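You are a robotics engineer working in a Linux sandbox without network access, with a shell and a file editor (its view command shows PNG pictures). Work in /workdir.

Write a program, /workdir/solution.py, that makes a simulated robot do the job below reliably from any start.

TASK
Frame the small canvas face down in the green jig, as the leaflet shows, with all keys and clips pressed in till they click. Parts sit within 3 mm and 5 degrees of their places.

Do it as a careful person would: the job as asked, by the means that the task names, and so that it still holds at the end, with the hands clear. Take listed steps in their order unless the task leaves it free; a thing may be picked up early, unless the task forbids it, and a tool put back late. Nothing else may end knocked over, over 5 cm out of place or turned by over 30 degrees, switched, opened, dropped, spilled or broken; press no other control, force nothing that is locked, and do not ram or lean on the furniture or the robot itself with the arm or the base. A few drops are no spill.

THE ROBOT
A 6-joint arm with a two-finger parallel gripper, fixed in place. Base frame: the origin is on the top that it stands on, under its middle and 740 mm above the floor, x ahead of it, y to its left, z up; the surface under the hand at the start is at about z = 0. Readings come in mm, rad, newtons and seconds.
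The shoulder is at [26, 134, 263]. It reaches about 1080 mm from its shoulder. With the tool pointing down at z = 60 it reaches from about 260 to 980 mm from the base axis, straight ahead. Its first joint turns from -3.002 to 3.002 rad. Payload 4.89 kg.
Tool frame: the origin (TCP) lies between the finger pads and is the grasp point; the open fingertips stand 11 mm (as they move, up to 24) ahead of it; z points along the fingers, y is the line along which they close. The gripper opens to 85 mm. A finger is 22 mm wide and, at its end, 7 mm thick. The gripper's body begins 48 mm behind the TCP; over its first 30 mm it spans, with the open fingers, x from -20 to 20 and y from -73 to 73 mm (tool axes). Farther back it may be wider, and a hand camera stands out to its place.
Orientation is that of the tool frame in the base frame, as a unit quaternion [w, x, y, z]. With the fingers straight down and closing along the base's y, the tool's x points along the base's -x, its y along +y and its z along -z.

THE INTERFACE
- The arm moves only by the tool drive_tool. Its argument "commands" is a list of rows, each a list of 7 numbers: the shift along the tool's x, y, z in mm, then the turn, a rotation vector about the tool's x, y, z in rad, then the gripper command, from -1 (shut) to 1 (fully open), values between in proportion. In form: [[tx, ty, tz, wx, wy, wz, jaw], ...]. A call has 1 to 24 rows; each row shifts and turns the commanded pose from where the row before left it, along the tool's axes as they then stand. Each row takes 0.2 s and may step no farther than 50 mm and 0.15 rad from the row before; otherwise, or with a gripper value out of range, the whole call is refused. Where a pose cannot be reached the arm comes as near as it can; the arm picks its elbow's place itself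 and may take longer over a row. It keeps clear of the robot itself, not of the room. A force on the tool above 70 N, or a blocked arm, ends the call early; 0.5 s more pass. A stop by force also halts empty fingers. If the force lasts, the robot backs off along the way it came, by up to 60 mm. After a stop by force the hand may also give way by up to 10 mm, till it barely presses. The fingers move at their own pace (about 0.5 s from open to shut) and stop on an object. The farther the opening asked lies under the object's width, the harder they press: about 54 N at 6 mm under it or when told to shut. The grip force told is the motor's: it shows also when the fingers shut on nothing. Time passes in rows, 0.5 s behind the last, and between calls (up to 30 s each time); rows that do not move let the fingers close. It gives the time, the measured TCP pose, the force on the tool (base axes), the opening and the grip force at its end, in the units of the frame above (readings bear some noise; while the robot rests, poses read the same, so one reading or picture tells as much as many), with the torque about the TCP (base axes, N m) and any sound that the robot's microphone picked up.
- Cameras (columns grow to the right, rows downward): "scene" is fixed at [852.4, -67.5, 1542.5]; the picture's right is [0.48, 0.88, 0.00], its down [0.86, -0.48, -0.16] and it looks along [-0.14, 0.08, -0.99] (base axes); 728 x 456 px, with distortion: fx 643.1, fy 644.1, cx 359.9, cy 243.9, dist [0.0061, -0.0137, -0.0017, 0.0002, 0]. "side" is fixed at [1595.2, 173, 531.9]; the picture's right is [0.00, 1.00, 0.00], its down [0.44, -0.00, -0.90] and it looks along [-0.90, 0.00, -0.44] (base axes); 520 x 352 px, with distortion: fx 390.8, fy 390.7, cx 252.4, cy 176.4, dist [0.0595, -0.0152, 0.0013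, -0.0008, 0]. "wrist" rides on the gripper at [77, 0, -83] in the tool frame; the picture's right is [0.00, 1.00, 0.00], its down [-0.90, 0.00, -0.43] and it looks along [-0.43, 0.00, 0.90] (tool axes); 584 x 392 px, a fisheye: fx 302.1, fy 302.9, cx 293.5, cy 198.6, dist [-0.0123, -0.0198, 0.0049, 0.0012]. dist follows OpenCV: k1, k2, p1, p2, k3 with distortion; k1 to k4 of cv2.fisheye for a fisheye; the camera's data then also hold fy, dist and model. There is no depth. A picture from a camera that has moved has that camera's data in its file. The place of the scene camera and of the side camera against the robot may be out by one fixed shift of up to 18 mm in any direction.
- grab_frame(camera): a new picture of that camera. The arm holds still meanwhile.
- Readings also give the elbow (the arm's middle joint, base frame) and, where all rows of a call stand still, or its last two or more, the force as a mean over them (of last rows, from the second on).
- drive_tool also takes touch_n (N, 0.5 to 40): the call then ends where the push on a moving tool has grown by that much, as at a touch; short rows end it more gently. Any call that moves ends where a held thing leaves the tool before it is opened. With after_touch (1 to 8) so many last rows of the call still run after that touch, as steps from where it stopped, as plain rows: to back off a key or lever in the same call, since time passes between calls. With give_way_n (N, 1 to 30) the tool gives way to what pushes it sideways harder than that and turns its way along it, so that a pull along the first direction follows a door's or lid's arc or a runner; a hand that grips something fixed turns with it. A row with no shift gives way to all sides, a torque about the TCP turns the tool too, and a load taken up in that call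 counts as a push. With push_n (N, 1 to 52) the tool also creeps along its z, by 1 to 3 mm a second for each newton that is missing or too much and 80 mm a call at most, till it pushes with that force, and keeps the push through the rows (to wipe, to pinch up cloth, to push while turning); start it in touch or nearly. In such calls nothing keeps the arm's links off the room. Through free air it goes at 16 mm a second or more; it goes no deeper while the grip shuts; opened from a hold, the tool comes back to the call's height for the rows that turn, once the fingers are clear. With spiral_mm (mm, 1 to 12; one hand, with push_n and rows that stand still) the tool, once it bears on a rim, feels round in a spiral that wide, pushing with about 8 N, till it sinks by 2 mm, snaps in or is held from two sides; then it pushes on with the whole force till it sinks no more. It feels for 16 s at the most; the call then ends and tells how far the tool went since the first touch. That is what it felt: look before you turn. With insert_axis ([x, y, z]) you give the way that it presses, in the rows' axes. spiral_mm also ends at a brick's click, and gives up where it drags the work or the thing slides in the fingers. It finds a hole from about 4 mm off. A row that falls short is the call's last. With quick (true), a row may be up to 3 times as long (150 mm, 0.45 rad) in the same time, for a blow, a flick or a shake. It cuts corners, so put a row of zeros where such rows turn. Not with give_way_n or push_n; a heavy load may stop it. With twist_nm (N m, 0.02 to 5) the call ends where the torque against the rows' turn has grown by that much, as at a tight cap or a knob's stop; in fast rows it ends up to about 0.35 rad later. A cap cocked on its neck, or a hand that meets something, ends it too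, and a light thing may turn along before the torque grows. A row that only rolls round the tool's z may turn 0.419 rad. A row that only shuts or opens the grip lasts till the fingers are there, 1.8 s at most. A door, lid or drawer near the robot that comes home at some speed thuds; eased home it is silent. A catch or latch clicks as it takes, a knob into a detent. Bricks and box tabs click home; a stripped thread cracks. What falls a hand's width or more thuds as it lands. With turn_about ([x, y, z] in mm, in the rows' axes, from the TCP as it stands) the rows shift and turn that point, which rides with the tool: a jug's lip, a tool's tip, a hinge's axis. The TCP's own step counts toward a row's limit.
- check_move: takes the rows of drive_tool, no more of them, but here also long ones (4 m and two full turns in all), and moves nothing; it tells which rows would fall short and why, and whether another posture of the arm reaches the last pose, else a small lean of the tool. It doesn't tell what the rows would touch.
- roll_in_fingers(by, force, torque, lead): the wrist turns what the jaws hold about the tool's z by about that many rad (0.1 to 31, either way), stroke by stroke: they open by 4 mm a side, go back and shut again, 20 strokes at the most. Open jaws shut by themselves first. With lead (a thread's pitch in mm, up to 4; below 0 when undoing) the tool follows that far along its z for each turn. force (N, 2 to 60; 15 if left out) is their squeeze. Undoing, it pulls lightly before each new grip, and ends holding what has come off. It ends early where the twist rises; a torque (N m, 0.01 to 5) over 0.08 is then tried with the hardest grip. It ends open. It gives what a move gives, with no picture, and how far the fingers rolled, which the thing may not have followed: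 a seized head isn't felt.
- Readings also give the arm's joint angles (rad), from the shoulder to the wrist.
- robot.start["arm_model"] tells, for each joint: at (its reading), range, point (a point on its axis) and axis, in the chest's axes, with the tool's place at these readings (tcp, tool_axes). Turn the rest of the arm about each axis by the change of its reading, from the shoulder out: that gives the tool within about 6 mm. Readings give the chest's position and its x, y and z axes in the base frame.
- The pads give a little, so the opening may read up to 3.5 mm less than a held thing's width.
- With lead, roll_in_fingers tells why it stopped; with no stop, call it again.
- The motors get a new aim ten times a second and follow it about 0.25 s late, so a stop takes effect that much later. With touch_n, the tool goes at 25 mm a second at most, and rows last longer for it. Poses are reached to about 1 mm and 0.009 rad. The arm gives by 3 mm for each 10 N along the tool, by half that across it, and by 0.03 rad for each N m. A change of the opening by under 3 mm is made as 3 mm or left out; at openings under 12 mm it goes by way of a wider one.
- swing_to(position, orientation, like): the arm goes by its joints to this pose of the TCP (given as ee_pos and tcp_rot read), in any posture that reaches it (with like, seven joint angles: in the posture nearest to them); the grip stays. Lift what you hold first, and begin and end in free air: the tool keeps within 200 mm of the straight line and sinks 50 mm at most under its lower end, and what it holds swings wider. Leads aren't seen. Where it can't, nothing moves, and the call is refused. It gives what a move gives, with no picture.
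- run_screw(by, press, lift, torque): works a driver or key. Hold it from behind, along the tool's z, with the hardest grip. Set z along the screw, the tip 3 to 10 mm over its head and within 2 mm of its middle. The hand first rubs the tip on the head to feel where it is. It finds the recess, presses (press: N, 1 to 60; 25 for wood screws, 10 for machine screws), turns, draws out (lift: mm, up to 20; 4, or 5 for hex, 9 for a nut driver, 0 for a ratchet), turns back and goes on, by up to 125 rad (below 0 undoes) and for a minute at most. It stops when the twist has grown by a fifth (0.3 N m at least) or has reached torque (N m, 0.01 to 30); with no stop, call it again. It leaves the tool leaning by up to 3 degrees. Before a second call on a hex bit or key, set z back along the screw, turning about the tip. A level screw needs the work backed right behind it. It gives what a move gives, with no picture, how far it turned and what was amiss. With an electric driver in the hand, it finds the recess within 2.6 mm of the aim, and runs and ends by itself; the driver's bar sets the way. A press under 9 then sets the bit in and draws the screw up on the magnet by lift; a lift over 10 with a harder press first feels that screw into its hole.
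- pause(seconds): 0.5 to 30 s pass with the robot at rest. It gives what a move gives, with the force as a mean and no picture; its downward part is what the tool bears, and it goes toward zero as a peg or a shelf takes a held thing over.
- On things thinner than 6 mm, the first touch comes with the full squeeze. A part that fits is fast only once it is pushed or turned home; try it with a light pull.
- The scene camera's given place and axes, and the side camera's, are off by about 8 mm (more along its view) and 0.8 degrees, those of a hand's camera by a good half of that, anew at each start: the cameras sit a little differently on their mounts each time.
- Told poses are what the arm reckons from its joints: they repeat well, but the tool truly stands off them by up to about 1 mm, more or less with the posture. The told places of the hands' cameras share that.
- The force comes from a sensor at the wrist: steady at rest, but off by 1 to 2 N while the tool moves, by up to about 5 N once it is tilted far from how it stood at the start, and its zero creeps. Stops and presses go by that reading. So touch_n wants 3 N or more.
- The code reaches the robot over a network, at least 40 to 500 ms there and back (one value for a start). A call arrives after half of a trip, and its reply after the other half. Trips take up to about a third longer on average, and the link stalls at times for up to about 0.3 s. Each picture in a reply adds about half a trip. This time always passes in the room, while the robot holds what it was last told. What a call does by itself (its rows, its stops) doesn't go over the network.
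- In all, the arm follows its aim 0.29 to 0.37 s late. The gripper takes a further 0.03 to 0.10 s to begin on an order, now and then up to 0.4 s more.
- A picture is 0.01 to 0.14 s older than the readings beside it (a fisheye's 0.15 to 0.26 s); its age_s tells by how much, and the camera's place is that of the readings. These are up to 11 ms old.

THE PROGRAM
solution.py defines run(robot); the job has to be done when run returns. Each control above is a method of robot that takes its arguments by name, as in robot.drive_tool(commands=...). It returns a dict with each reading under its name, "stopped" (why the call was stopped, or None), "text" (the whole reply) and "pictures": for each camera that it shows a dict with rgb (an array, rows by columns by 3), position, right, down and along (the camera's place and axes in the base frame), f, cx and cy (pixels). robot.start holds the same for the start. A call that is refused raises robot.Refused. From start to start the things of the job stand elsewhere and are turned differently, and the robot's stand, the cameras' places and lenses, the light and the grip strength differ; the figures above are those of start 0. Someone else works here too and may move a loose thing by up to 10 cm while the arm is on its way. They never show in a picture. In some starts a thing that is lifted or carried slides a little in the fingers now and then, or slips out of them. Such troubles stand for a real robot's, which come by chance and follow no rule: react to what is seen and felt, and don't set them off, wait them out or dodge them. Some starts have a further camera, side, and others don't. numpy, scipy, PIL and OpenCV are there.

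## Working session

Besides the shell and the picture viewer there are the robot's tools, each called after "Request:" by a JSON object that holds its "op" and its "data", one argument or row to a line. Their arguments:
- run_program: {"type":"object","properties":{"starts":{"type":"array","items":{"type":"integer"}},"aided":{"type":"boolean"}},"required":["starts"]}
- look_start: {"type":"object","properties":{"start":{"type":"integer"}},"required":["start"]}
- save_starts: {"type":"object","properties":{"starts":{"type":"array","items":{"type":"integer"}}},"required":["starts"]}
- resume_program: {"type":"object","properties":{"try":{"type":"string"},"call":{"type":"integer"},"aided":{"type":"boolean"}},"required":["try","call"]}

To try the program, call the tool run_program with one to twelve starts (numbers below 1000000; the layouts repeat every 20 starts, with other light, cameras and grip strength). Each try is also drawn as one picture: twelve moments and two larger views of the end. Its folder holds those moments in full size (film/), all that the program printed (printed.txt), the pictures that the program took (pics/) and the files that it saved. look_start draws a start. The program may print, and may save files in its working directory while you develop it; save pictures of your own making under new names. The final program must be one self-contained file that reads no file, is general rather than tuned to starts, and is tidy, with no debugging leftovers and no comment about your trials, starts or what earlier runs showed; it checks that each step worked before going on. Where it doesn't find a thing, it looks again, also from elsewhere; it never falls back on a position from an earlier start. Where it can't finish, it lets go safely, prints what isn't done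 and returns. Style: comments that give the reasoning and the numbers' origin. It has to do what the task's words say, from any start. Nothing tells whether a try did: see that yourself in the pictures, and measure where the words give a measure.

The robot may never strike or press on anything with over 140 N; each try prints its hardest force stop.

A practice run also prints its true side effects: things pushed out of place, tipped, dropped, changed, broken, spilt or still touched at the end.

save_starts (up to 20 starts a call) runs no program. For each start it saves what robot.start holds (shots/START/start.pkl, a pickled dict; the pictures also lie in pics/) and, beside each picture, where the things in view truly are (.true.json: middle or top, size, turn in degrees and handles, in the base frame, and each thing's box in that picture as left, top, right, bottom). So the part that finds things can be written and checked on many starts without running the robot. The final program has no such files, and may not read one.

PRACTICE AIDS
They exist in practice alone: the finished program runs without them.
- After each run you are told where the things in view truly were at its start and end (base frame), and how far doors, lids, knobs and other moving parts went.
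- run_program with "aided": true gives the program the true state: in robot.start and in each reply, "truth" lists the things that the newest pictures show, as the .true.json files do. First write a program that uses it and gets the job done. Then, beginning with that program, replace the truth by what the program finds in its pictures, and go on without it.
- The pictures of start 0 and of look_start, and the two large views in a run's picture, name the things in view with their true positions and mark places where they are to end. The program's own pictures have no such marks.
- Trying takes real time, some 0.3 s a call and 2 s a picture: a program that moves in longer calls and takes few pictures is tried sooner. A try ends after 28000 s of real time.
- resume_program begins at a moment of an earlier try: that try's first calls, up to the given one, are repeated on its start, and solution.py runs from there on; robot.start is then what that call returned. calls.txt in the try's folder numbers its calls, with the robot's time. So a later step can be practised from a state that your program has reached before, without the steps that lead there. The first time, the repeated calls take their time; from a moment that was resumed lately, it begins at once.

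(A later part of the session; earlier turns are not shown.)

```bash
cd /workdir; cat src/p3_camera* src/p4_parts*
```

```text
# ----------------------------------------------------------------------------------------
# Pictures
# ----------------------------------------------------------------------------------------

def wiggle(x):
    """A small change of pose: three shifts, then three turns."""
    return shift(*x[:3]) @ turn(*x[3:6])


class View:
    """One picture with its camera. `mount` corrects the told place of the camera."""

    def __init__(self, picture, mount=np.eye(4), gain=1.0):
        self.rgb = picture["rgb"].astype(np.float32) * np.float32(gain)
        self.told = np.eye(4)
        self.told[:3] = np.column_stack([picture[k] for k in ("right", "down", "along", "position")])
        self.pose = self.told @ mount
        self.focal = np.array([picture["f"], picture.get("fy", picture["f"])])
        self.middle = np.array([picture["cx"], picture["cy"]])
        self.bend = picture.get("dist", np.zeros(5))
        self.fisheye = picture.get("model") == "fisheye"
        rows, columns = np.indices(self.rgb.shape[:2])
        # The fisheye's picture fades to black a little over 1 rad from its axis.
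        self.usable = (np.hypot(columns - self.middle[0], rows - self.middle[1])
                       < 1.02 * self.focal[0]).astype(np.uint8)
        self.usable[:3] = self.usable[-3:] = self.usable[:, :3] = self.usable[:, -3:] = 0
        self.field = self.usable  # what the hand leaves in view

    def project(self, points, pose=None):
        pose = self.pose if pose is None else pose
        p = (points - pose[:3, 3]) @ pose[:3, :3]
        off, k = np.hypot(p[..., 0], p[..., 1]) + 1e-9, self.bend
        angle = np.minimum(np.arctan2(off, p[..., 2]), 1.4)
        if self.fisheye:
            a = angle * angle
            radius = angle * (1 + a * (k[0] + a * (k[1] + a * (k[2] + a * k[3]))))
        else:
            radius = np.tan(angle)  # the fixed camera only gives first guesses
        return self.middle + self.focal * p[..., :2] * (radius / off)[..., None]

    def scale(self, point):
        """Pixels to the mm at a point."""
        return self.focal[0] / norm(point - self.pose[:3, 3])

    def hide(self, points, margin=3):
        hull = cv2.convexHull(self.project(points).round().astype(np.int32))
        cv2.fillConvexPoly(self.usable, hull, 0)
        cv2.polylines(self.usable, [hull], True, 0, 2 * margin + 1)

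    def hide_sheet(self, box):
        """Piece by piece, as the lens bends a long edge."""
        count = np.ceil(box.half / 35).astype(int)
        for piece in lattice(*map(range, count)):
            corners = (2 * (piece + lattice([0, 1], [0, 1], [0, 1])) / count - 1) * box.half
            self.hide(apply(box.pose, corners), 1)

    def hide_hand(self, tool, opening):
        fingers = finger_points(opening)
        for side in (-1, 1):
            self.hide(apply(tool, fingers[side * fingers[:, 1] > 0]))
            linkage = lattice([-18, 18], side * np.array([opening / 2 + 3, opening / 2 + 32]),
                              [finger_reach(opening) - 37, -60])
            self.hide(apply(tool, linkage))
        self.hide(apply(tool, lattice([-20, 20], [-60, 60], [-48, -60])))
        self.field = self.usable.copy()

    def shows(self, pixels):
        column, row = np.moveaxis(pixels.round().astype(int), -1, 0)
        return self.usable[row.clip(0, len(self.usable) - 1), column.clip(0, self.usable.shape[1] - 1)] > 0

    def channel(self, mix):
        return self.rgb @ np.float32(mix)

    def from_above(self, image, points):
        """The image as it lies on a grid of points, and where that is in view."""
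        pixels = self.project(points).astype(np.float32)
        return cv2.remap(image, pixels[..., 0], pixels[..., 1], cv2.INTER_LINEAR), self.shows(pixels)


def ground_grid(pose, size, cell):
    """Points of a grid round a pose; columns run along its x, rows along its y."""
    x, y = (np.arange(-round(s / 2 / cell), round(s / 2 / cell) + 1) * cell for s in size)
    return apply(pose, np.dstack([*np.meshgrid(x, y), np.zeros((len(y), len(x)))]))


class Outline:
    """Edges of a thing's flat faces, as points with their outward directions. The face is
    the brighter side of each edge in the colour mix. `holes` are dark within. With
    `pale_sides` an edge does not show where the side below it is in view."""

    def __init__(self, mix, faces, holes=(), spacing=8.0, pale_sides=False):
        self.mix, self.faces, self.holes, self.pale_sides = mix, faces, holes, pale_sides
        points, outward = [], []
        for corners, sign in [(f, 1) for f in faces] + [(h, -1) for h in holes]:
            corners = np.asarray(corners, float)
            following = np.roll(corners, -1, 0)
            normal = np.cross(corners, following).sum(0)
            for a, b in zip(corners, following):
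                count = max(1, round(norm(b - a) / min(spacing, max(2.5, norm(b - a) / 4))))
                out = np.cross(b - a, normal) * sign
                points += [a + (b - a) * t for t in np.linspace(0, 1, count + 2)[1:-1]]
                outward += [out / norm(out)] * count
        self.points, self.outward = np.array(points), np.array(outward)


def find_edges(view, image, points, outward, along, reach):
    """For points on a model's edges: the picture's edges within `reach` mm of them.
    Returns the places, the edges' normals, and which points were seen and found."""
    pixels = view.project(points)
    tangent = view.project(points + 0.5 * along) - pixels
    normal = tangent[:, ::-1] * [1, -1] / norm(tangent, axis=1, keepdims=True)
    stride = np.sum(normal * (view.project(points + outward) - pixels), 1)
    normal *= np.sign(stride)[:, None]
    span = np.clip(np.abs(stride) * reach, 1.5, 30.0)
    steps = np.arange(-math.ceil(span.max()) - 2, math.ceil(span.max()) + 2.1, 0.5)
    probes = pixels[:, None] + normal[:, None] * steps[:, None]
    profile = map_coordinates(image, [probes[..., 1], probes[..., 0]], order=1, mode="nearest")
    drop = profile[:, :-4] - profile[:, 4:]  # over 2 pixels
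    steps = steps[2:-2]
    peak = (drop >= np.roll(drop, 1, 1)) & (drop > np.roll(drop, -1, 1)) & (np.abs(steps) <= span[:, None])
    best = np.argmax(peak * drop * (1 - 0.4 * (steps / span[:, None]) ** 2).clip(0), 1).clip(1, len(steps) - 2)
    index = np.arange(len(points))
    before, top, after = (drop[index, best + k] for k in (-1, 0, 1))
    offset = steps[best] + 0.25 * (before - after) / np.minimum(before - 2 * top + after, -1e-6)
    seen = view.shows(pixels)
    places = pixels + normal * offset.clip(-31, 31)[:, None]
    # An edge must drop by a sixth of the bright side, which grain and wood figure do not.
    found = seen & peak[index, best] & (top > 0.16 * profile[index, best] + 3) & view.shows(places)
    return places, normal, seen, found


def fit_outline(outline, pose, views, leeway, reaches=(6, 3, 1.5, 1.5), mount_leeway=None):
    """Moves a pose till the outline lies on the edges in the views. `leeway` is how far each
    of its six freedoms is expected to be off; `mount_leeway` frees the camera's mount too.
    Returns the pose, the share of the visible edge points that agree, and the mount's change."""
    spread = np.r_[leeway, np.zeros(6) if mount_leeway is None else mount_leeway]
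    free = np.flatnonzero(spread)
    images = [cv2.GaussianBlur(view.channel(outline.mix), (0, 0), 0.7) for view in views]
    x, share = np.zeros(12), 0.0
    for reach in reaches:
        now, mount = pose @ wiggle(x), wiggle(x[6:])
        points, outward = apply(now, outline.points), outline.outward @ now[:3, :3].T
        edges = []
        for view, image in zip(views, images):
            kept, view.pose = view.pose, view.pose @ mount
            places, normal, seen, found = find_edges(view, image, points, outward, np.cross(now[:3, 2], outward), reach)
            if outline.pale_sides:
                seen &= np.sum((view.pose[:3, 3] - points) * outward, 1) < 0
            edges.append((places, normal, seen, found & seen))
            view.pose = kept

        def misses(x):
            points, mount = apply(pose @ wiggle(x), outline.points), wiggle(x[6:])
            return np.concatenate([np.sum((view.project(points[found], view.pose @ mount) - places[found])
                                          * normal[found], 1)
                                   for view, (places, normal, _, found) in zip(views, edges)])

        miss = misses(x)
        if len(miss) < 8:
            return pose, 0.0, np.eye(4)
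        slopes = np.column_stack([(misses(x + 0.01 * spread[k] * np.eye(12)[k]) - miss) / 0.01 for k in free])
        step = np.zeros(len(free))
        for width in np.geomspace(max(0.5, reach), 0.4, 8):  # outliers lose weight bit by bit
            weight = 4 / (1 + ((miss + slopes @ step) / width) ** 2) / (1 + width ** 2)
            step = -np.linalg.solve(slopes.T * weight @ slopes + np.eye(len(free)),
                                    slopes.T * weight @ miss + x[free] / spread[free])
        x[free] += step * spread[free]
        share = np.sum(np.abs(misses(x)) < 1.2) / sum(seen.sum() for _, _, seen, _ in edges)
    return pose @ wiggle(x), share, wiggle(x[6:])


# ----------------------------------------------------------------------------------------
# The things: sizes in mm, measured with the hand camera and the jaws
# ----------------------------------------------------------------------------------------

# Colour mixes (red, green, blue) in which a material stands out from its surroundings.
WOOD = (1.0, -0.7, 1.0)    # brass and the green plate come out as dark as the bench
WHITE = (0.0, 0.0, 1.0)    # wood and brass have little blue
BRASS = (0.3, 0.7, -1.0)   # grey and white come out near zero
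BENCH_GREY = 60.0          # pictures are scaled so that the bench is this bright

# The jig is screwed to the bench; in its axes (x along it, y to the back) the top spans this.
BENCH_MIDDLE, BENCH_HALF = np.array([0.0, 125.0]), np.array([600.0, 350.0])
PLATE_TOP, BLOCK_TOP = 12.0, 22.2
MOULDING_WIDTH, MOULDING_HEIGHT, LIP_WIDTH, LIP_HEIGHT = 34.0, 24.0, 7.0, 6.0
FRAME_LENGTH, FRAME_WIDTH = 310.0, 250.0
FRAME_TOP = PLATE_TOP + MOULDING_HEIGHT
HOLE_OFFSET = 2.0  # the clip's hole lies so far inward of a moulding's middle line
KEY_HEIGHT, CANVAS_HEIGHT, CLOTH_TOP, CROSSBAR_WIDTH, STRETCHER_WIDTH = 16.0, 18.0, 3.0, 22.0, 28.0
KNOB_WIDTH, KNOB_TOP, TAB_THICKNESS, PIN_LENGTH = 14.0, 12.0, 1.6, 10.0
# The leaflet's origin is the middle of its front edge; BOARD has y up its face.
BOARD = shift(z=2.0) @ turn(x=rad(60))
BOARD_WIDTH, BOARD_LENGTH, FOOT_DEPTH = 420.0, 303.0, 193.0


def at_height(corners, z):
    return np.c_[corners, np.full(len(corners), z)]


def rectangle(x0, x1, y0, y1, z):
    return at_height([(x0, y0), (x1, y0), (x1, y1), (x0, y1)], z)


def circle(x, y, radius, z, sides=10):
    angles = np.arange(sides) * math.tau / sides
    return at_height(np.c_[x + radius * np.cos(angles), y + radius * np.sin(angles)], z)


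def moulding_outline(length):
    """Origin under the middle of the body, y toward the lip. Each mitre has half a dovetail
    slot, 10.4 deep, that widens from 7.6 to 15."""
    middle = np.array([length / 2 - 17, 0.0])
    along, into = np.array([-1, 1]) / math.sqrt(2), np.array([-1, -1]) / math.sqrt(2)
    end = np.array([(length / 2, -17), middle - 3.8 * along, middle - 7.5 * along + 10.4 * into,
                    middle + 7.5 * along + 10.4 * into, middle + 3.8 * along, (length / 2 - 34, 17)])
    return Outline(WOOD, [at_height(np.vstack([end, end[::-1] * [-1, 1]]), MOULDING_HEIGHT)],
                   [circle(0, HOLE_OFFSET, 3.4, MOULDING_HEIGHT)], spacing=20)


BLOCK = np.array([(155.8, 125.8), (105.8, 125.8), (105.8, 143.4), (173.4, 143.4), (173.4, 75.8), (155.8, 75.8)])
JIG = Outline(WOOD, [at_height(BLOCK * corner, BLOCK_TOP) for corner in lattice([-1, 1], [-1, 1])])
NOTCH = np.array([(180, 75.8), (155.8, 75.8), (155.8, 125.8), (105.8, 125.8), (105.8, 150)])
GREEN_FACE = at_height(np.vstack([NOTCH, NOTCH[::-1] * [-1, 1], -NOTCH, NOTCH[::-1] * [1, -1]]), 0)
MOULDINGS = {length: moulding_outline(length) for length in (FRAME_LENGTH, FRAME_WIDTH)}
HOLDER = Outline(WOOD, [rectangle(-105, 105, -25, 25, 16)], [circle(x, 0, 3.7, 16) for x in (-75, -25, 25, 75)])
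CANVAS = Outline(WHITE, [rectangle(-120, 120, -90, 90, CANVAS_HEIGHT)], pale_sides=True)
LEAFLET = Outline(WHITE, [rectangle(-BOARD_WIDTH / 2, BOARD_WIDTH / 2, 0, BOARD_LENGTH, 0)], spacing=15)
SLOT = Outline(WOOD, [], [at_height([(10.4, -7.5), (10.4, 7.5), (0, 3.8), (-10.4, 7.5), (-10.4, -7.5), (0, -3.8)], 0)])
KEY_FACE = Outline(WHITE, [at_height([(10, -7.2), (10, 7.2), (0, 3.6), (-10, 7.2), (-10, -7.2), (0, -3.6)], 8)])
FRAME = Outline(WOOD, [rectangle(-155, 155, -125, 125, FRAME_TOP)],
                [rectangle(-121, 121, -91, 91, FRAME_TOP)], spacing=12)


class Solid:
    """A small part made of convex prisms, to be drawn and compared with pictures. Each
    prism comes with an anchor; drawing the far anchors first hides what should be hidden."""

    def __init__(self, mix, prisms, attitudes):
        self.mix, self.attitudes = mix, attitudes
        self.anchors = np.array([anchor for _, _, _, anchor in prisms], float)
        self.corners, self.faces, normals = np.zeros((0, 3)), [], []
        for k, (base, z0, z1, _) in enumerate(prisms):
            base, n, first = np.asarray(base, float)[:, :2], len(base), len(self.corners)
            self.corners = np.vstack([self.corners, at_height(base, z0), at_height(base, z1)])
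            faces = [np.arange(n), n + np.arange(n)]
            faces += [np.array([i, (i + 1) % n, n + (i + 1) % n, n + i]) for i in range(n)]
            self.faces += [(k, first + face) for face in faces]
            sides = np.cross(at_height(np.roll(base, -1, 0) - base, 0), UP)
            normals += [-UP, UP, *(sides / norm(sides, axis=1, keepdims=True))]
        self.normals = np.array(normals)
        self.on_face = self.corners[[face[0] for _, face in self.faces]]
        self.middle = (self.corners.min(0) + self.corners.max(0)) / 2

    def resting(self, attitude, point):
        """The pose with its middle over a point and its lowest corner at that point's height."""
        corners = apply(attitude, self.corners - self.middle)
        return shift(*point) @ shift(z=-corners[:, 2].min()) @ attitude @ shift(*-self.middle)

    def draw(self, view, pose, origin, size):
        """Two layers for a square of the picture: cover, and light from above."""
        eye = apply(inv(pose), view.pose[:3, 3])
        pixels = (((view.project(apply(pose, self.corners)) - origin) * 3 + 1) * 16).round().astype(np.int32)
        light = (self.normals @ pose[2, :3]).clip(0) * 255
        facing = np.sum((eye - self.on_face) * self.normals, 1) > 0
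        layers = np.zeros((3 * size, 3 * size, 2), np.uint8)
        for prism in np.argsort(-norm(self.anchors - eye, axis=1)):
            for (k, face), shown, shade in zip(self.faces, facing, light):
                if k == prism and shown:
                    cv2.fillConvexPoly(layers, pixels[face], (255, shade), shift=4)
        small = cv2.resize(layers, (size, size), interpolation=cv2.INTER_AREA)
        return cv2.GaussianBlur(small.astype(np.float32) / 255, (0, 0), 1.1)


# The key's origin is its middle, x its long axis. It stands, lies on a side or is on end.
KEY = Solid(WHITE, [([(0, -3.6), (10, -7.2), (10, 7.2), (0, 3.6)], -8, 8, (5, 0, 0)),
                    ([(0, 3.6), (-10, 7.2), (-10, -7.2), (0, -3.6)], -8, 8, (-5, 0, 0))],
            [np.eye(4), turn(x=math.pi / 2), turn(y=math.pi / 2)])
# The clip's origin is on its pin, under the tab; x runs along the tab, z toward the knob.
# It lies on either side, leans on something or stands on its knob; it rests on its pin and
# either end of the tab, hangs on an edge, or rests on its knob with the tab straight up.
CLIP = Solid(BRASS, [(circle(0, 0, 2.8, 0, 12), -PIN_LENGTH, 0, (0, 0, -0.8)),
                     (rectangle(-7, 27, -7, 7, 0), 0, TAB_THICKNESS, (0, 0, 0.8)),
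                     (circle(0, 0, KNOB_WIDTH / 2, 0, 16), TAB_THICKNESS, KNOB_TOP, (0, 0, 2.4))],
             [turn(x=rad(a)) for a in (90, -90, 125, -125, 55, -55, 180)] + [turn(y=rad(a)) for a in (22, 0, -66, -90)])


BARS = [cv2.line(np.zeros((31, 31), np.uint8), (round(15 - 15 * math.cos(a)), round(15 - 15 * math.sin(a))),
                 (round(15 + 15 * math.cos(a)), round(15 + 15 * math.sin(a))), 1) for a in np.radians(range(0, 180, 10))]
BAR_CELL = 1.5  # mm a pixel, which makes the bars longer than any small part


def backdrop(image):
    """What is long or wide in an image: bench, plate, mouldings and their edges."""
    return np.max([cv2.morphologyEx(image, cv2.MORPH_OPEN, bar) for bar in BARS], 0)


class Patch:
    """The square of a picture round a small part, in that part's colour mix, less the backdrop.
    What is darker than the backdrop says nothing: shadows, or white for a brass part."""

    def __init__(self, view, solid, point, radius):
        self.view, self.solid = view, solid
        self.size = 2 * math.ceil(radius * view.scale(point)) + 1
        self.origin = view.project(point).round() - self.size // 2
        margin = math.ceil(30 * view.scale(point))
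        steps = np.arange(-margin, self.size + margin)
        pixels = self.origin + np.dstack(np.meshgrid(steps, steps))
        image = cv2.remap(cv2.GaussianBlur(view.channel(solid.mix), (0, 0), 0.7), pixels.astype(np.float32), None, cv2.INTER_NEAREST)
        usable = view.shows(pixels)
        image[~usable] = np.percentile(image[usable], 30) if usable.any() else 0.0
        cells = round(len(steps) / view.scale(point) / BAR_CELL)
        behind = backdrop(cv2.resize(image, (cells, cells), interpolation=cv2.INTER_AREA))
        inner = np.s_[margin:-margin, margin:-margin]
        self.image, self.usable = np.maximum(image - cv2.resize(behind, image.shape), 0)[inner], usable[inner]

    def draw(self, pose):
        return self.solid.draw(self.view, pose, self.origin, self.size)

    def near(self, pose, margin=4.0):
        """The pixels on and just round the part, so that its neighbours do not count."""
        cover = (self.draw(pose)[..., 0] < 0.3).astype(np.uint8)
        return self.usable & (cv2.distanceTransform(cover, cv2.DIST_L2, 3) < margin * self.view.scale(pose[:3, 3]))

    def colour(self, pose):
        """Mean colour of the brighter third of what the part covers."""
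        row, column = np.nonzero((self.draw(pose)[..., 0] > 0.6) & self.usable)
        colours = self.view.rgb[row + int(self.origin[1]), column + int(self.origin[0])]
        return colours[np.argsort(-colours[:, 1])[:1 + len(colours) // 3]].mean(0) if len(colours) else np.ones(3)

    def misses(self, pose, pixels):
        """What the drawing leaves unexplained; the squares sum to 1 where it explains nothing."""
        wanted = self.image[pixels] - self.image[pixels].mean()
        layers = self.draw(pose)[pixels]
        layers = layers - layers.mean(0)
        weights = np.linalg.solve(layers.T @ layers + 1e-3 * np.eye(2), layers.T @ wanted)
        if weights.sum() < 0:
            weights *= 0
        return (wanted - layers @ weights) / (norm(wanted) + 1e-6)


def fit_solid(solid, pose, views, leeway, rounds=6):
    """Moves a pose, about the part's middle and along the base axes, till the drawing matches
    the views. Returns it with the share of the contrast that it explains."""
    centre = apply(pose, solid.middle)
    pivot = shift(*centre)
    patches = [Patch(view, solid, centre, 28) for view in views]
    spread, free = np.array(leeway, float), np.flatnonzero(leeway)
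    probe = np.array([0.35, 0.35, 0.35, 0.03, 0.03, 0.03])  # about a pixel's worth each

    def placed(x):
        return pivot @ wiggle(x) @ inv(pivot) @ pose

    x, match = np.zeros(6), 0.0
    for _ in range(rounds):
        areas = [(patch, patch.near(placed(x))) for patch in patches]
        areas = [(patch, pixels) for patch, pixels in areas if pixels.sum() > 40]
        if not areas:
            return pose, 0.0

        def misses(x):
            return np.concatenate([patch.misses(placed(x), pixels) for patch, pixels in areas])

        miss = misses(x)
        match = 1 - miss @ miss / len(areas)
        slopes = np.column_stack([(misses(x + d) - misses(x - d)) / 2 for d in np.diag(probe)[free]])
        prior = 0.03 * probe[free] / spread[free]
        step = -np.linalg.solve(slopes.T @ slopes + np.diag(prior ** 2),
                                slopes.T @ miss + prior ** 2 * x[free] / probe[free])
        x[free] += (1.3 * step).clip(-5, 5) * probe[free]
        if np.abs(step).max() < 0.15:
            break
    return placed(x), match


def search_solid(solid, point, view, attitudes, reach=12.0, keep=4):
    """Tries each attitude at each turn near a point of the ground: [(match, pose)], best first."""
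    centre = point + 8 * UP
    wide = Patch(view, solid, centre, 22 + reach)
    margin = round(reach * view.scale(centre))
    along_ground = inv((view.project(centre + np.eye(3)[:2]) - view.project(centre)).T)
    found = []
    for attitude in attitudes:
        tries = []
        for yaw in np.arange(0, math.tau, rad(15)):
            pose = solid.resting(turn(z=yaw) @ attitude, point)
            layers = solid.draw(view, pose, wide.origin + margin, wide.size - 2 * margin)
            # Bright on the lit faces, dark in a band round them, nothing asked farther out.
            look = layers[..., 1] + 0.15 * layers[..., 0]
            look -= cv2.GaussianBlur(look, (0, 0), 3 * view.scale(centre))
            _, score, _, spot = cv2.minMaxLoc(cv2.matchTemplate(wide.image, look / norm(look), cv2.TM_CCORR))
            tries.append((score, shift(*along_ground @ (np.array(spot) - margin)) @ pose))
        found += sorted(tries, key=lambda t: -t[0])[:2]
    found.sort(key=lambda t: -t[0])
    fits = [fit_solid(solid, pose, [view], (3, 3, 0, 0, 0, 0.3), 4)[::-1] for _, pose in found[:keep]]
    return sorted(fits, key=lambda t: -t[0])


def fit_freely(solid, pose, views):
    """For a small part that may lean or hang on something: each attitude that suits the first
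    view is slid along the line of sight till it suits the second, then set free altogether."""
    centre, fits = apply(pose, solid.middle), []
    ground = np.r_[centre[:2], apply(pose, solid.corners)[:, 2].min()]
    for _, guess in search_solid(solid, ground, views[0], solid.attitudes, keep=7):
        sight = apply(guess, solid.middle) - views[0].pose[:3, 3]
        patch = Patch(views[1], solid, apply(guess, solid.middle), 44)
        slid = [shift(*sight * height / sight[2]) @ guess for height in np.arange(-20, 21, 1.5)]
        guess = max(slid, key=lambda pose: np.sum(patch.image * patch.draw(pose).sum(-1)))
        fits.append(fit_solid(solid, guess, views, (3, 3, 3, 0.25, 0.25, 0.25), 10))
    return max(fits, key=lambda fit: fit[1])
```

```bash
cd /workdir; cat src/p5_finding* ; cat src/p7_grasps*
```

```text
# ----------------------------------------------------------------------------------------
# Finding things in pictures
# ----------------------------------------------------------------------------------------

class Kind:
    """A sort of thing: its look (an Outline or a Solid), the least distance between the middles
    of two of them, and boxes (low, high) that fill it."""

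    def __init__(self, name, look, apart, *boxes):
        self.name, self.look, self.apart, self.boxes = name, look, apart, boxes
        self.small = isinstance(look, Solid)
        self.middle = (np.min([low for low, _ in boxes], 0) + np.max([high for _, high in boxes], 0)) / 2


def moulding_kind(name, length):
    half = length / 2
    return Kind(name, MOULDINGS[length], 28, ((-half + 5, -17, 0), (half - 5, 0, MOULDING_HEIGHT)),
                ((-half + 22, 0, 0), (half - 22, 17, MOULDING_HEIGHT)),
                ((-half + 36, 17, 0), (half - 36, 17 + LIP_WIDTH, LIP_HEIGHT)))


LONG, SHORT = moulding_kind("long moulding", FRAME_LENGTH), moulding_kind("short moulding", FRAME_WIDTH)
RACK = Kind("clip holder", HOLDER, 45, ((-105, -25, 0), (105, 25, 16)))
PICTURE = Kind("canvas", CANVAS, 150, ((-120, -90, 0), (120, 90, CLOTH_TOP)),  # cloth, then the five bars
               *[((x0, y0, 0), (x1, y1, CANVAS_HEIGHT)) for x0, x1, y0, y1 in
                 ((-120, -92, -90, 90), (92, 120, -90, 90), (-92, 92, -90, -62), (-92, 92, 62, 90), (-11, 11, -62, 62))])
KEYS = Kind("key", KEY, 16, ((-10, -7.2, -8), (10, 7.2, 8)))
CLIPS = Kind("clip", CLIP, 16, ((-7, -7, 0), (27, 7, TAB_THICKNESS)), ((-7, -7, 0), (7, 7, KNOB_TOP)),
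             ((-3, -3, -PIN_LENGTH), (3, 3, 0)))


class Thing:
    def __init__(self, kind, pose, match, view):
        self.kind, self.pose, self.match, self.view = kind, pose, match, view
        self.placed = False
        self.sure = False  # seen whole and from above
        self.failures = 0

    @property
    def point(self):
        return apply(self.pose, self.kind.middle)

    def boxes(self, pose=None):
        return [Box(self.pose if pose is None else pose, low, high) for low, high in self.kind.boxes]

    def points(self, pose=None):
        return np.vstack([box.points(8 if self.kind.small else 24) for box in self.boxes(pose)])


def match_shape(chart, cell, face, angles, band):
    """For each cell of a chart: how well a face centred there fits at its best turn (mean
    inside less mean in a band round it), and that turn."""
    half = math.ceil((norm(face[:, :2], axis=1).max() + band) / cell) + 1
    padded = cv2.copyMakeBorder(chart, half, half, half, half, cv2.BORDER_CONSTANT, value=0)
    best, turns = np.full(chart.shape, -np.inf, np.float32), np.zeros(chart.shape)
    for angle in angles:
        inside = np.zeros((2 * half + 1,) * 2, np.uint8)
        corners = apply(turn(z=angle), face)[:, :2] / cell + half
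        cv2.fillPoly(inside, [(corners * 16).round().astype(np.int32)], 1, shift=4)
        gap = cv2.distanceTransform(1 - inside, cv2.DIST_L2, 3) * cell
        around = (gap > 0) & (gap <= band)
        score = cv2.matchTemplate(padded, np.float32(inside / inside.sum() - around / around.sum()), cv2.TM_CCORR)
        turns[score > best] = angle
        best = np.maximum(best, score)
    return best, turns


def peaks(score, window, least, count):
    top = (score >= cv2.dilate(score, np.ones((window, window), np.uint8))) & (score > least)
    return sorted(map(tuple, np.argwhere(top)), key=lambda cell: -score[cell])[:count]


def find_jig(views):
    """The green plate, 360 by 300. The ratio of green to red is used because a colour cast
    only shifts it as a whole. The blocks then give the exact pose."""
    grid = ground_grid(shift(*views[0].pose[:2, 3], PLATE_TOP), (1700, 1700), 8.0)
    total, count = np.zeros(grid.shape[:2], np.float32), 1e-3
    for view in views:
        smooth = np.log(cv2.GaussianBlur(view.rgb, (0, 0), 1.5) + 8)
        green, shown = view.from_above(smooth[..., 1] - smooth[..., 0], grid)
        total, count = total + green * shown, count + shown
    green = total / count - np.median((total / count)[count > 0.5])
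    chart = np.float32(((5 * green).clip(0, 1) - 0.4) * (count > 0.5))
    score, turns = match_shape(chart, 8.0, GREEN_FACE, np.radians(range(0, 180, 2)), 20)
    for cell in peaks(score, 21, 0.4, 3):
        pose, share, _ = fit_outline(JIG, level([*grid[cell][:2], 0], turns[cell]), views,
                                     (10, 10, 0, 0, 0, 0.05), (14, 10, 6, 4, 4), (3, 3, 3, 0.007, 0.007, 0.007))
        if share > 0.45:
            return pose
    return None


def find_leaflet(views, jig, guess=None):
    """The white board, standing beside one of the jig's long sides (or near a guess). Tried
    on a coarse grid of poses, then on finer ones, then fitted by its edges."""
    def ring(out):
        corners = rectangle(-BOARD_WIDTH / 2 - out, BOARD_WIDTH / 2 + out, -out, BOARD_LENGTH + out, 0)
        return np.vstack([np.linspace(a, b, 8, endpoint=False) for a, b in zip(corners, np.roll(corners, -1, 0))])

    charts = []
    for view in views:
        white = cv2.morphologyEx(view.rgb.min(2), cv2.MORPH_CLOSE, np.ones((7, 7)))  # wipes the print
        charts.append((cv2.GaussianBlur(white, (0, 0), 1.5) / 40 - 3).clip(-0.5, 0.5) * view.usable)

    def best(poses, margin):
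        points = apply(BOARD, np.vstack([ring(-margin), ring(-70), ring(margin)]))
        points = points @ poses[:, :3, :3].transpose(0, 2, 1) + poses[:, None, :3, 3]
        score = 0
        for view, chart in zip(views, charts):
            pixels = view.project(points).astype(np.float32)
            score = score + cv2.remap(chart, pixels, None, cv2.INTER_LINEAR) @ np.repeat([1, 0.5, -1], 32)
        return poses[score.argmax()]

    def around(pose, across, along, step, angle, count):
        spots = lattice(np.arange(-across, across + 1, step), np.arange(-along, along + 1, step), [0])
        return np.array([pose @ turn(z=k * angle) for k in range(-count, count + 1)])[:, None] + \
            np.array([shift(*pose[:3, :3] @ spot) - np.eye(4) for spot in spots])

    guesses = [jig @ turn(z=k * math.pi) @ shift(y=270) for k in (0, 1)] if guess is None else [guess]
    pose = best(np.concatenate([around(g, 240, 140, 20, rad(5), 6).reshape(-1, 4, 4) for g in guesses]), 22)
    pose = best(around(pose, 28, 28, 4, rad(1), 7).reshape(-1, 4, 4), 7)
    board, share, _ = fit_outline(LEAFLET, pose @ BOARD, views, (5, 5, 5, 0.004, 0.02, 0.02), (6, 4, 3, 3))
    foot = board @ inv(BOARD)
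    return level([*foot[:2, 3], 0], yaw_of(foot)), share


def shows_holes(view, outline, pose):
    """Whether a hole is dark where there should be one. It tells a long moulding from a short
    one when an end is hidden."""
    darkness = []
    for hole in outline.holes:
        pixels = view.project(apply(pose, hole.mean(0) + np.array([(0, 0, 0), (8, 0, 0), (-8, 0, 0)])))
        if view.shows(pixels).all():
            inside, *beside = map_coordinates(view.rgb[..., 0], pixels.T[::-1], order=1)
            darkness.append(inside / (min(beside) + 1))
    return not outline.holes or min(darkness, default=1) < 0.75


def find_large(view, bench, kinds, taken):
    """Mouldings, holder and canvas, by the shapes of their top faces. `taken` are the boxes of
    what is known to stand there for good; they count neither for nor against a shape."""
    centre = (apply(inv(bench), view.pose[:3, 3] + view.pose[2, 3] * view.pose[:3, 2]) * [1, 1, 0])
    grid = ground_grid(bench @ shift(*centre) @ shift(z=22), (840, 840), 3.0)
    rgb, shown = view.from_above(cv2.GaussianBlur(view.rgb, (0, 0), 0.8), grid)
    on_bench = np.all(np.abs(apply(inv(bench), grid)[..., :2] - BENCH_MIDDLE) < BENCH_HALF, -1)
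    known = np.zeros(view.usable.shape, np.uint8)
    for box in taken:
        cv2.fillConvexPoly(known, cv2.convexHull(view.project(box.points(40)).round().astype(np.int32)), 1)
    shown &= on_bench & (view.from_above(known, grid)[0] == 0)
    # Wood is 2 to 3 times as bright as the bench, with at least 1.35 times as much red as blue.
    red, _, blue = np.moveaxis(rgb + 1, -1, 0)
    charts = {WOOD: (red / BENCH_GREY - 1.3).clip(0, 1) * (6 * (red / blue - 1.15)).clip(0, 1),
              WHITE: (1.5 * (blue / BENCH_GREY - 1.2)).clip(0, 1)}
    found = []
    for kind in kinds:
        chart = np.float32((charts[kind.look.mix] - 0.4) * shown)
        if chart.max() < 0.2:
            continue
        angles = np.radians(range(0, 360 if kind in (LONG, SHORT) else 180, 3))
        score, turns = match_shape(chart, 3.0, kind.look.faces[0], angles, 12)
        for cell in peaks(score, 9, 0.35, 6):
            pose = level([*grid[cell][:2], 0], turns[cell] + yaw_of(bench))
            for guess in [pose, pose @ turn(z=math.pi)][:1 + (kind in (LONG, SHORT))]:
                fitted, share, _ = fit_outline(kind.look, guess, [view], (6, 5, 0, 0, 0, 0.04), (9, 5, 3, 2))
                tilted, more, _ = fit_outline(kind.look, fitted, [view], (4, 4, 10, 0.1, 0.1, 0.03), (9, 6, 4, 2, 2))
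                if more > share + 0.12:  # it lies on something
                    fitted, share = tilted, more - 0.05
                in_view = view.shows(view.project(apply(fitted, kind.look.points))).mean() > 0.6
                if share > 0.68 and in_view and shows_holes(view, kind.look, fitted):
                    found.append(Thing(kind, fitted, share, view))
    kept = []
    for thing in sorted(found, key=lambda t: -t.match):
        # Only a moulding that lies across another can share its ground.
        if not any(box.gap(np.r_[thing.point[:2], other.pose[2, 3] + 2]) < 5
                   and (abs(thing.pose[:3, 0] @ other.pose[:3, 0]) > 0.97 or other.kind is PICTURE)
                   for other in kept for box in other.boxes()):
            kept.append(thing)
    return kept


def find_small(view, bench, kind, ground_at, ruled_out):
    """Keys or clips: spots of their colour, each then compared with drawings of the part."""
    reach = 0.9 * view.pose[2, 3] + 40
    grid = ground_grid(shift(*view.pose[:2, 3] + 0.5 * view.pose[2, 3] * view.pose[:2, 2], 12), (2 * reach,) * 2, BAR_CELL)
    chart, shown = view.from_above(view.channel(kind.look.mix), grid)
    # Cut off by the hand or the picture's edge, the end of a block looks like a small part.
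    inner = shown & (cv2.erode(view.from_above(view.field, grid)[0], np.ones((19, 19))) > 0)
    inner &= np.all(np.abs(apply(inv(bench), grid)[..., :2] - BENCH_MIDDLE) < BENCH_HALF, -1)
    if not inner.any():
        return []
    chart[~shown] = np.percentile(chart[inner], 30)
    smooth = cv2.GaussianBlur(chart, (0, 0), 2.0)
    spots = smooth - backdrop(smooth)
    found = []
    for cell in peaks(np.float32(spots * inner), 13, 22, 14):
        ray, point = grid[cell] - view.pose[:3, 3], grid[cell]
        for _ in range(2):
            ground = ground_at(point)
            point = grid[cell] + ray * (ground + 11 - grid[cell][2]) / ray[2]
        if ruled_out(kind, point) or any(norm(thing.point - point) < 16 for thing in found):
            continue
        match, pose = search_solid(kind.look, np.r_[point[:2], ground], view, kind.look.attitudes)[0]
        # Splashes of paint have the size of these parts, but are duller or of another hue.
        red, green, blue = Patch(view, kind.look, apply(pose, kind.middle), 22).colour(pose) + 1
        if kind is KEYS:
            match -= max(0, 140 - green) / 150 + 2 * max(0, abs(red / blue - 1.07) - 0.09)
        else:
            match -= max(0, 110 - green) / 300 + 2 * max(0, 0.48 - (green - blue) / max(red - blue, 1))
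        if match > 0.64 and view.shows(view.project(apply(pose, kind.look.corners))).mean() > 0.55:
            found.append(Thing(kind, pose, match, view))
    return found


def tab_heading(view, hole):
    """Which way the tab of a clip standing in a hole points, and how clearly. Polished brass
    can be as pale as the wood, so this goes by the tab's three edges, not its colour."""
    image = cv2.GaussianBlur(view.rgb, (0, 0), 0.7)
    edges = [((x, 7 * side, 0), (0, 0.7, 0)) for x in range(9, 27) for side in (-1, 1)]
    edges += [((27, y, 0), (0.7, 0, 0)) for y in range(-6, 7)]
    points, across = (np.array(column, float) for column in zip(*edges))
    yaws, scores = np.radians(np.arange(0, 360, 0.5)), []
    for yaw in yaws:
        pose = level(hole + (TAB_THICKNESS + 0.6) * UP, yaw)
        pixels = view.project(apply(pose, np.stack([points - across, points + across]))).astype(np.float32)
        one, other = cv2.remap(image, pixels, None, cv2.INTER_LINEAR)
        scores.append(np.sqrt(norm(one - other, axis=1)).mean())
    scores = np.convolve(np.tile(scores, 3), np.hanning(9), "same")[len(yaws):-len(yaws)]
    return yaws[scores.argmax()], scores.max() / np.median(scores)


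# ----------------------------------------------------------------------------------------
# Ways to take hold of the parts
# ----------------------------------------------------------------------------------------

# A pair of faces for the jaws, in the part's axes: the line along which they close, groups
# of points that the pads should cover, the part's width there (0 if it is not known), the
# opening to come in with, planes (normal, offset) that the fingers must stay beyond, and
# how good a hold it is.
Faces = namedtuple("Faces", "axis contacts width opening planes worth")
Grasp = namedtuple("Grasp", "tool opening width worth")  # the tool's pose is in the part's axes
LEANS = np.radians([0, -15, 15, -30, 30, -45, 45, -58, 58])


def spread(middle, half, count=5):
    return middle + np.linspace(-half, half, count)


def bar_faces(axis, middle, width, openings, floors, top, worth):
    """Both sides of a bar round a point; the fingertips stay above a floor."""
    contacts = middle + lattice(spread(0, 9), spread((top + floors[0]) / 2, (top - floors[0]) / 2 - 1)) @ [np.cross(axis, Z), Z]
    return [Faces(axis, [contacts], width, opening, [(Z, floor)], worth - 0.02 * (openings[0] - opening))
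            for opening in openings for floor in floors]


# Mouldings are taken above the lip and near the middle, so that they hang level. Where they
# lie close together only the 7 mm thin ends of the fingers go between them.
MOULDING_FACES = [faces for x in (0, -25, 25, -55, 55) for faces in
                  bar_faces(Y, x * X, MOULDING_WIDTH, (46, 40), (10, 17.5), MOULDING_HEIGHT, 1 - abs(x) / 130)]
# The canvas lies face down, so the fingertips stay 6 mm above its cloth.
CROSSBAR_FACES = [faces for y in (0, -28, 28) for faces in
                  bar_faces(X, y * Y, CROSSBAR_WIDTH, (36,), (6,), CANVAS_HEIGHT, 1 - abs(y) / 100)]
STRETCHER_FACES = [faces for axis, x, y in [(X, -106, 0), (X, 106, 0)] + [(Y, *p) for p in lattice([-34, 34], [-76, 76])]
                   for faces in bar_faces(axis, x * X + y * Y, STRETCHER_WIDTH, (42,), (5.5,), CANVAS_HEIGHT, 0.8)]
KEY_FACES = [Faces(X, [lattice([0], spread(0, 6), spread(0, 7, 8))], 20, 32, [], 1.6),
             Faces(Y, [lattice([x], [0], spread(0, 7, 8)) for x in (-9, 9)], 14.4, 27, [], 1.3),
             Faces(Z, [lattice(spread(0, 8), spread(0, 4), [0])], KEY_HEIGHT, 28, [], 1.0)]
ABOVE_TAB = (Z, TAB_THICKNESS + 1.2)
KNOB_FACES = [Faces(X, [lattice([0], spread(0, 3), spread(7.2, 4.2))], KNOB_WIDTH, 26, [ABOVE_TAB], 1.3),
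              Faces(Y, [lattice(spread(0, 3), [0], spread(7.2, 4.2))], KNOB_WIDTH, 26, [], 1.2)]
TAB_FACES = [Faces(Z, [lattice(spread(19, 7), spread(0, 5), [0.8])], TAB_THICKNESS, 16, [(X, 9.0)], 1.0)]

# Any hold will do to set a part aside. To put it in, the fingers must also clear the frame.
ANY_FACES = {LONG: MOULDING_FACES, SHORT: MOULDING_FACES, PICTURE: CROSSBAR_FACES + STRETCHER_FACES,
             KEYS: KEY_FACES, CLIPS: KNOB_FACES + TAB_FACES}
FITTING_FACES = {LONG: (MOULDING_FACES, []), SHORT: (MOULDING_FACES, []), PICTURE: (CROSSBAR_FACES, []),
                 KEYS: (KEY_FACES[:2], [(Z, 0.5)]), CLIPS: (KNOB_FACES, [ABOVE_TAB])}
HANDY_WAYS_UP = {LONG: [Z], SHORT: [Z], PICTURE: [Z], KEYS: [Z, -Z], CLIPS: [Y, -Y]}


def rough_faces(part):
    """The jaws across a small part from any side. It turns as they shut, so such a hold only
    serves to take it out of a corner."""
    if not part.kind.small:
        return []
    core = lattice(*[spread(0, 5, 3)] * 3) + (6.8 * Z if part.kind is CLIPS else 0)
    faces = []
    for yaw in np.radians(range(0, 180, 15)):
        axis = apply(turn(z=yaw), X) @ part.pose[:3, :3]
        low, high = np.percentile(part.kind.look.corners @ axis, [0, 100])
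        contacts = core + np.outer((low + high) / 2 - core @ axis, axis)
        faces.append(Faces(axis, [contacts], 0, 4 * math.ceil((high - low + 7) / 4), [], 0.5))
    return faces


def ground_plane(kind, up, clearance):
    """The plane just above what a small part rests on, when `up` (its axes) is upward."""
    return up, (kind.look.corners @ up).min() + clearance


def pinches(faces, up, planes):
    """For each lean about the closing line: the fingers set so that the pads cover the most,
    and set a little to either side of that, in case something is in the way."""
    if abs(up @ faces.axis) > 0.62:
        return
    down = faces.axis * (up @ faces.axis) - up
    contacts = np.array(faces.contacts)
    middle = contacts.mean((0, 1))
    tips = lattice(np.arange(-14, 14.1, 1.0), np.arange(-8, 14, 0.25))
    fingers = finger_points(faces.opening) - finger_reach(faces.opening) * Z
    for lean in LEANS:
        z = apply(turn(*lean * faces.axis), down / norm(down))
        axes = np.array([np.cross(faces.axis, z), faces.axis, z])
        points = middle + tips @ axes[::2]
        free = np.ones(len(tips), bool)
        for normal, offset in faces.planes + planes:
            free &= points @ normal + (fingers @ axes @ normal).min() >= offset
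        across, ahead = np.moveaxis((contacts - middle) @ axes[::2].T - tips[free, None, None], -1, 0)
        cover = (np.minimum(11 - np.abs(across), -ahead) / 2).clip(0, 1).mean(-1).min(-1)
        hold = cover - 0.005 * np.abs(tips[free, 0]) + 0.003 * tips[free, 1]
        if hold.max(initial=0) < 0.2:
            continue
        aside = tips[free, 0] - tips[free, 0][hold.argmax()]
        for band in [aside == 0] + [aside > 4, aside < -4] * (faces.width <= 20):
            k = np.where(band, hold, 0).argmax()
            for side in (1, -1) if band[k] and hold[k] >= 0.2 else ():
                tool = shift(*points[free][k] - finger_reach(faces.width) * z)
                tool[:3, :3] = axes.T * [side, side, 1]
                yield Grasp(tool, faces.opening, faces.width, faces.worth * hold[k] - 0.2 * abs(lean))


def grasps_of(part, faces, planes):
    up = part.pose[2, :3]
    # A small part that leans on something is also tried with the fingertips above that.
    clearances = [0.9, 6.0] if np.abs(up).max() < 0.98 else [0.9]
    grounds = [[ground_plane(part.kind, up, c)] for c in clearances] if part.kind.small else [[]]
    return [grasp for pair in faces for ground in grounds for grasp in pinches(pair, up, planes + ground)]
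```

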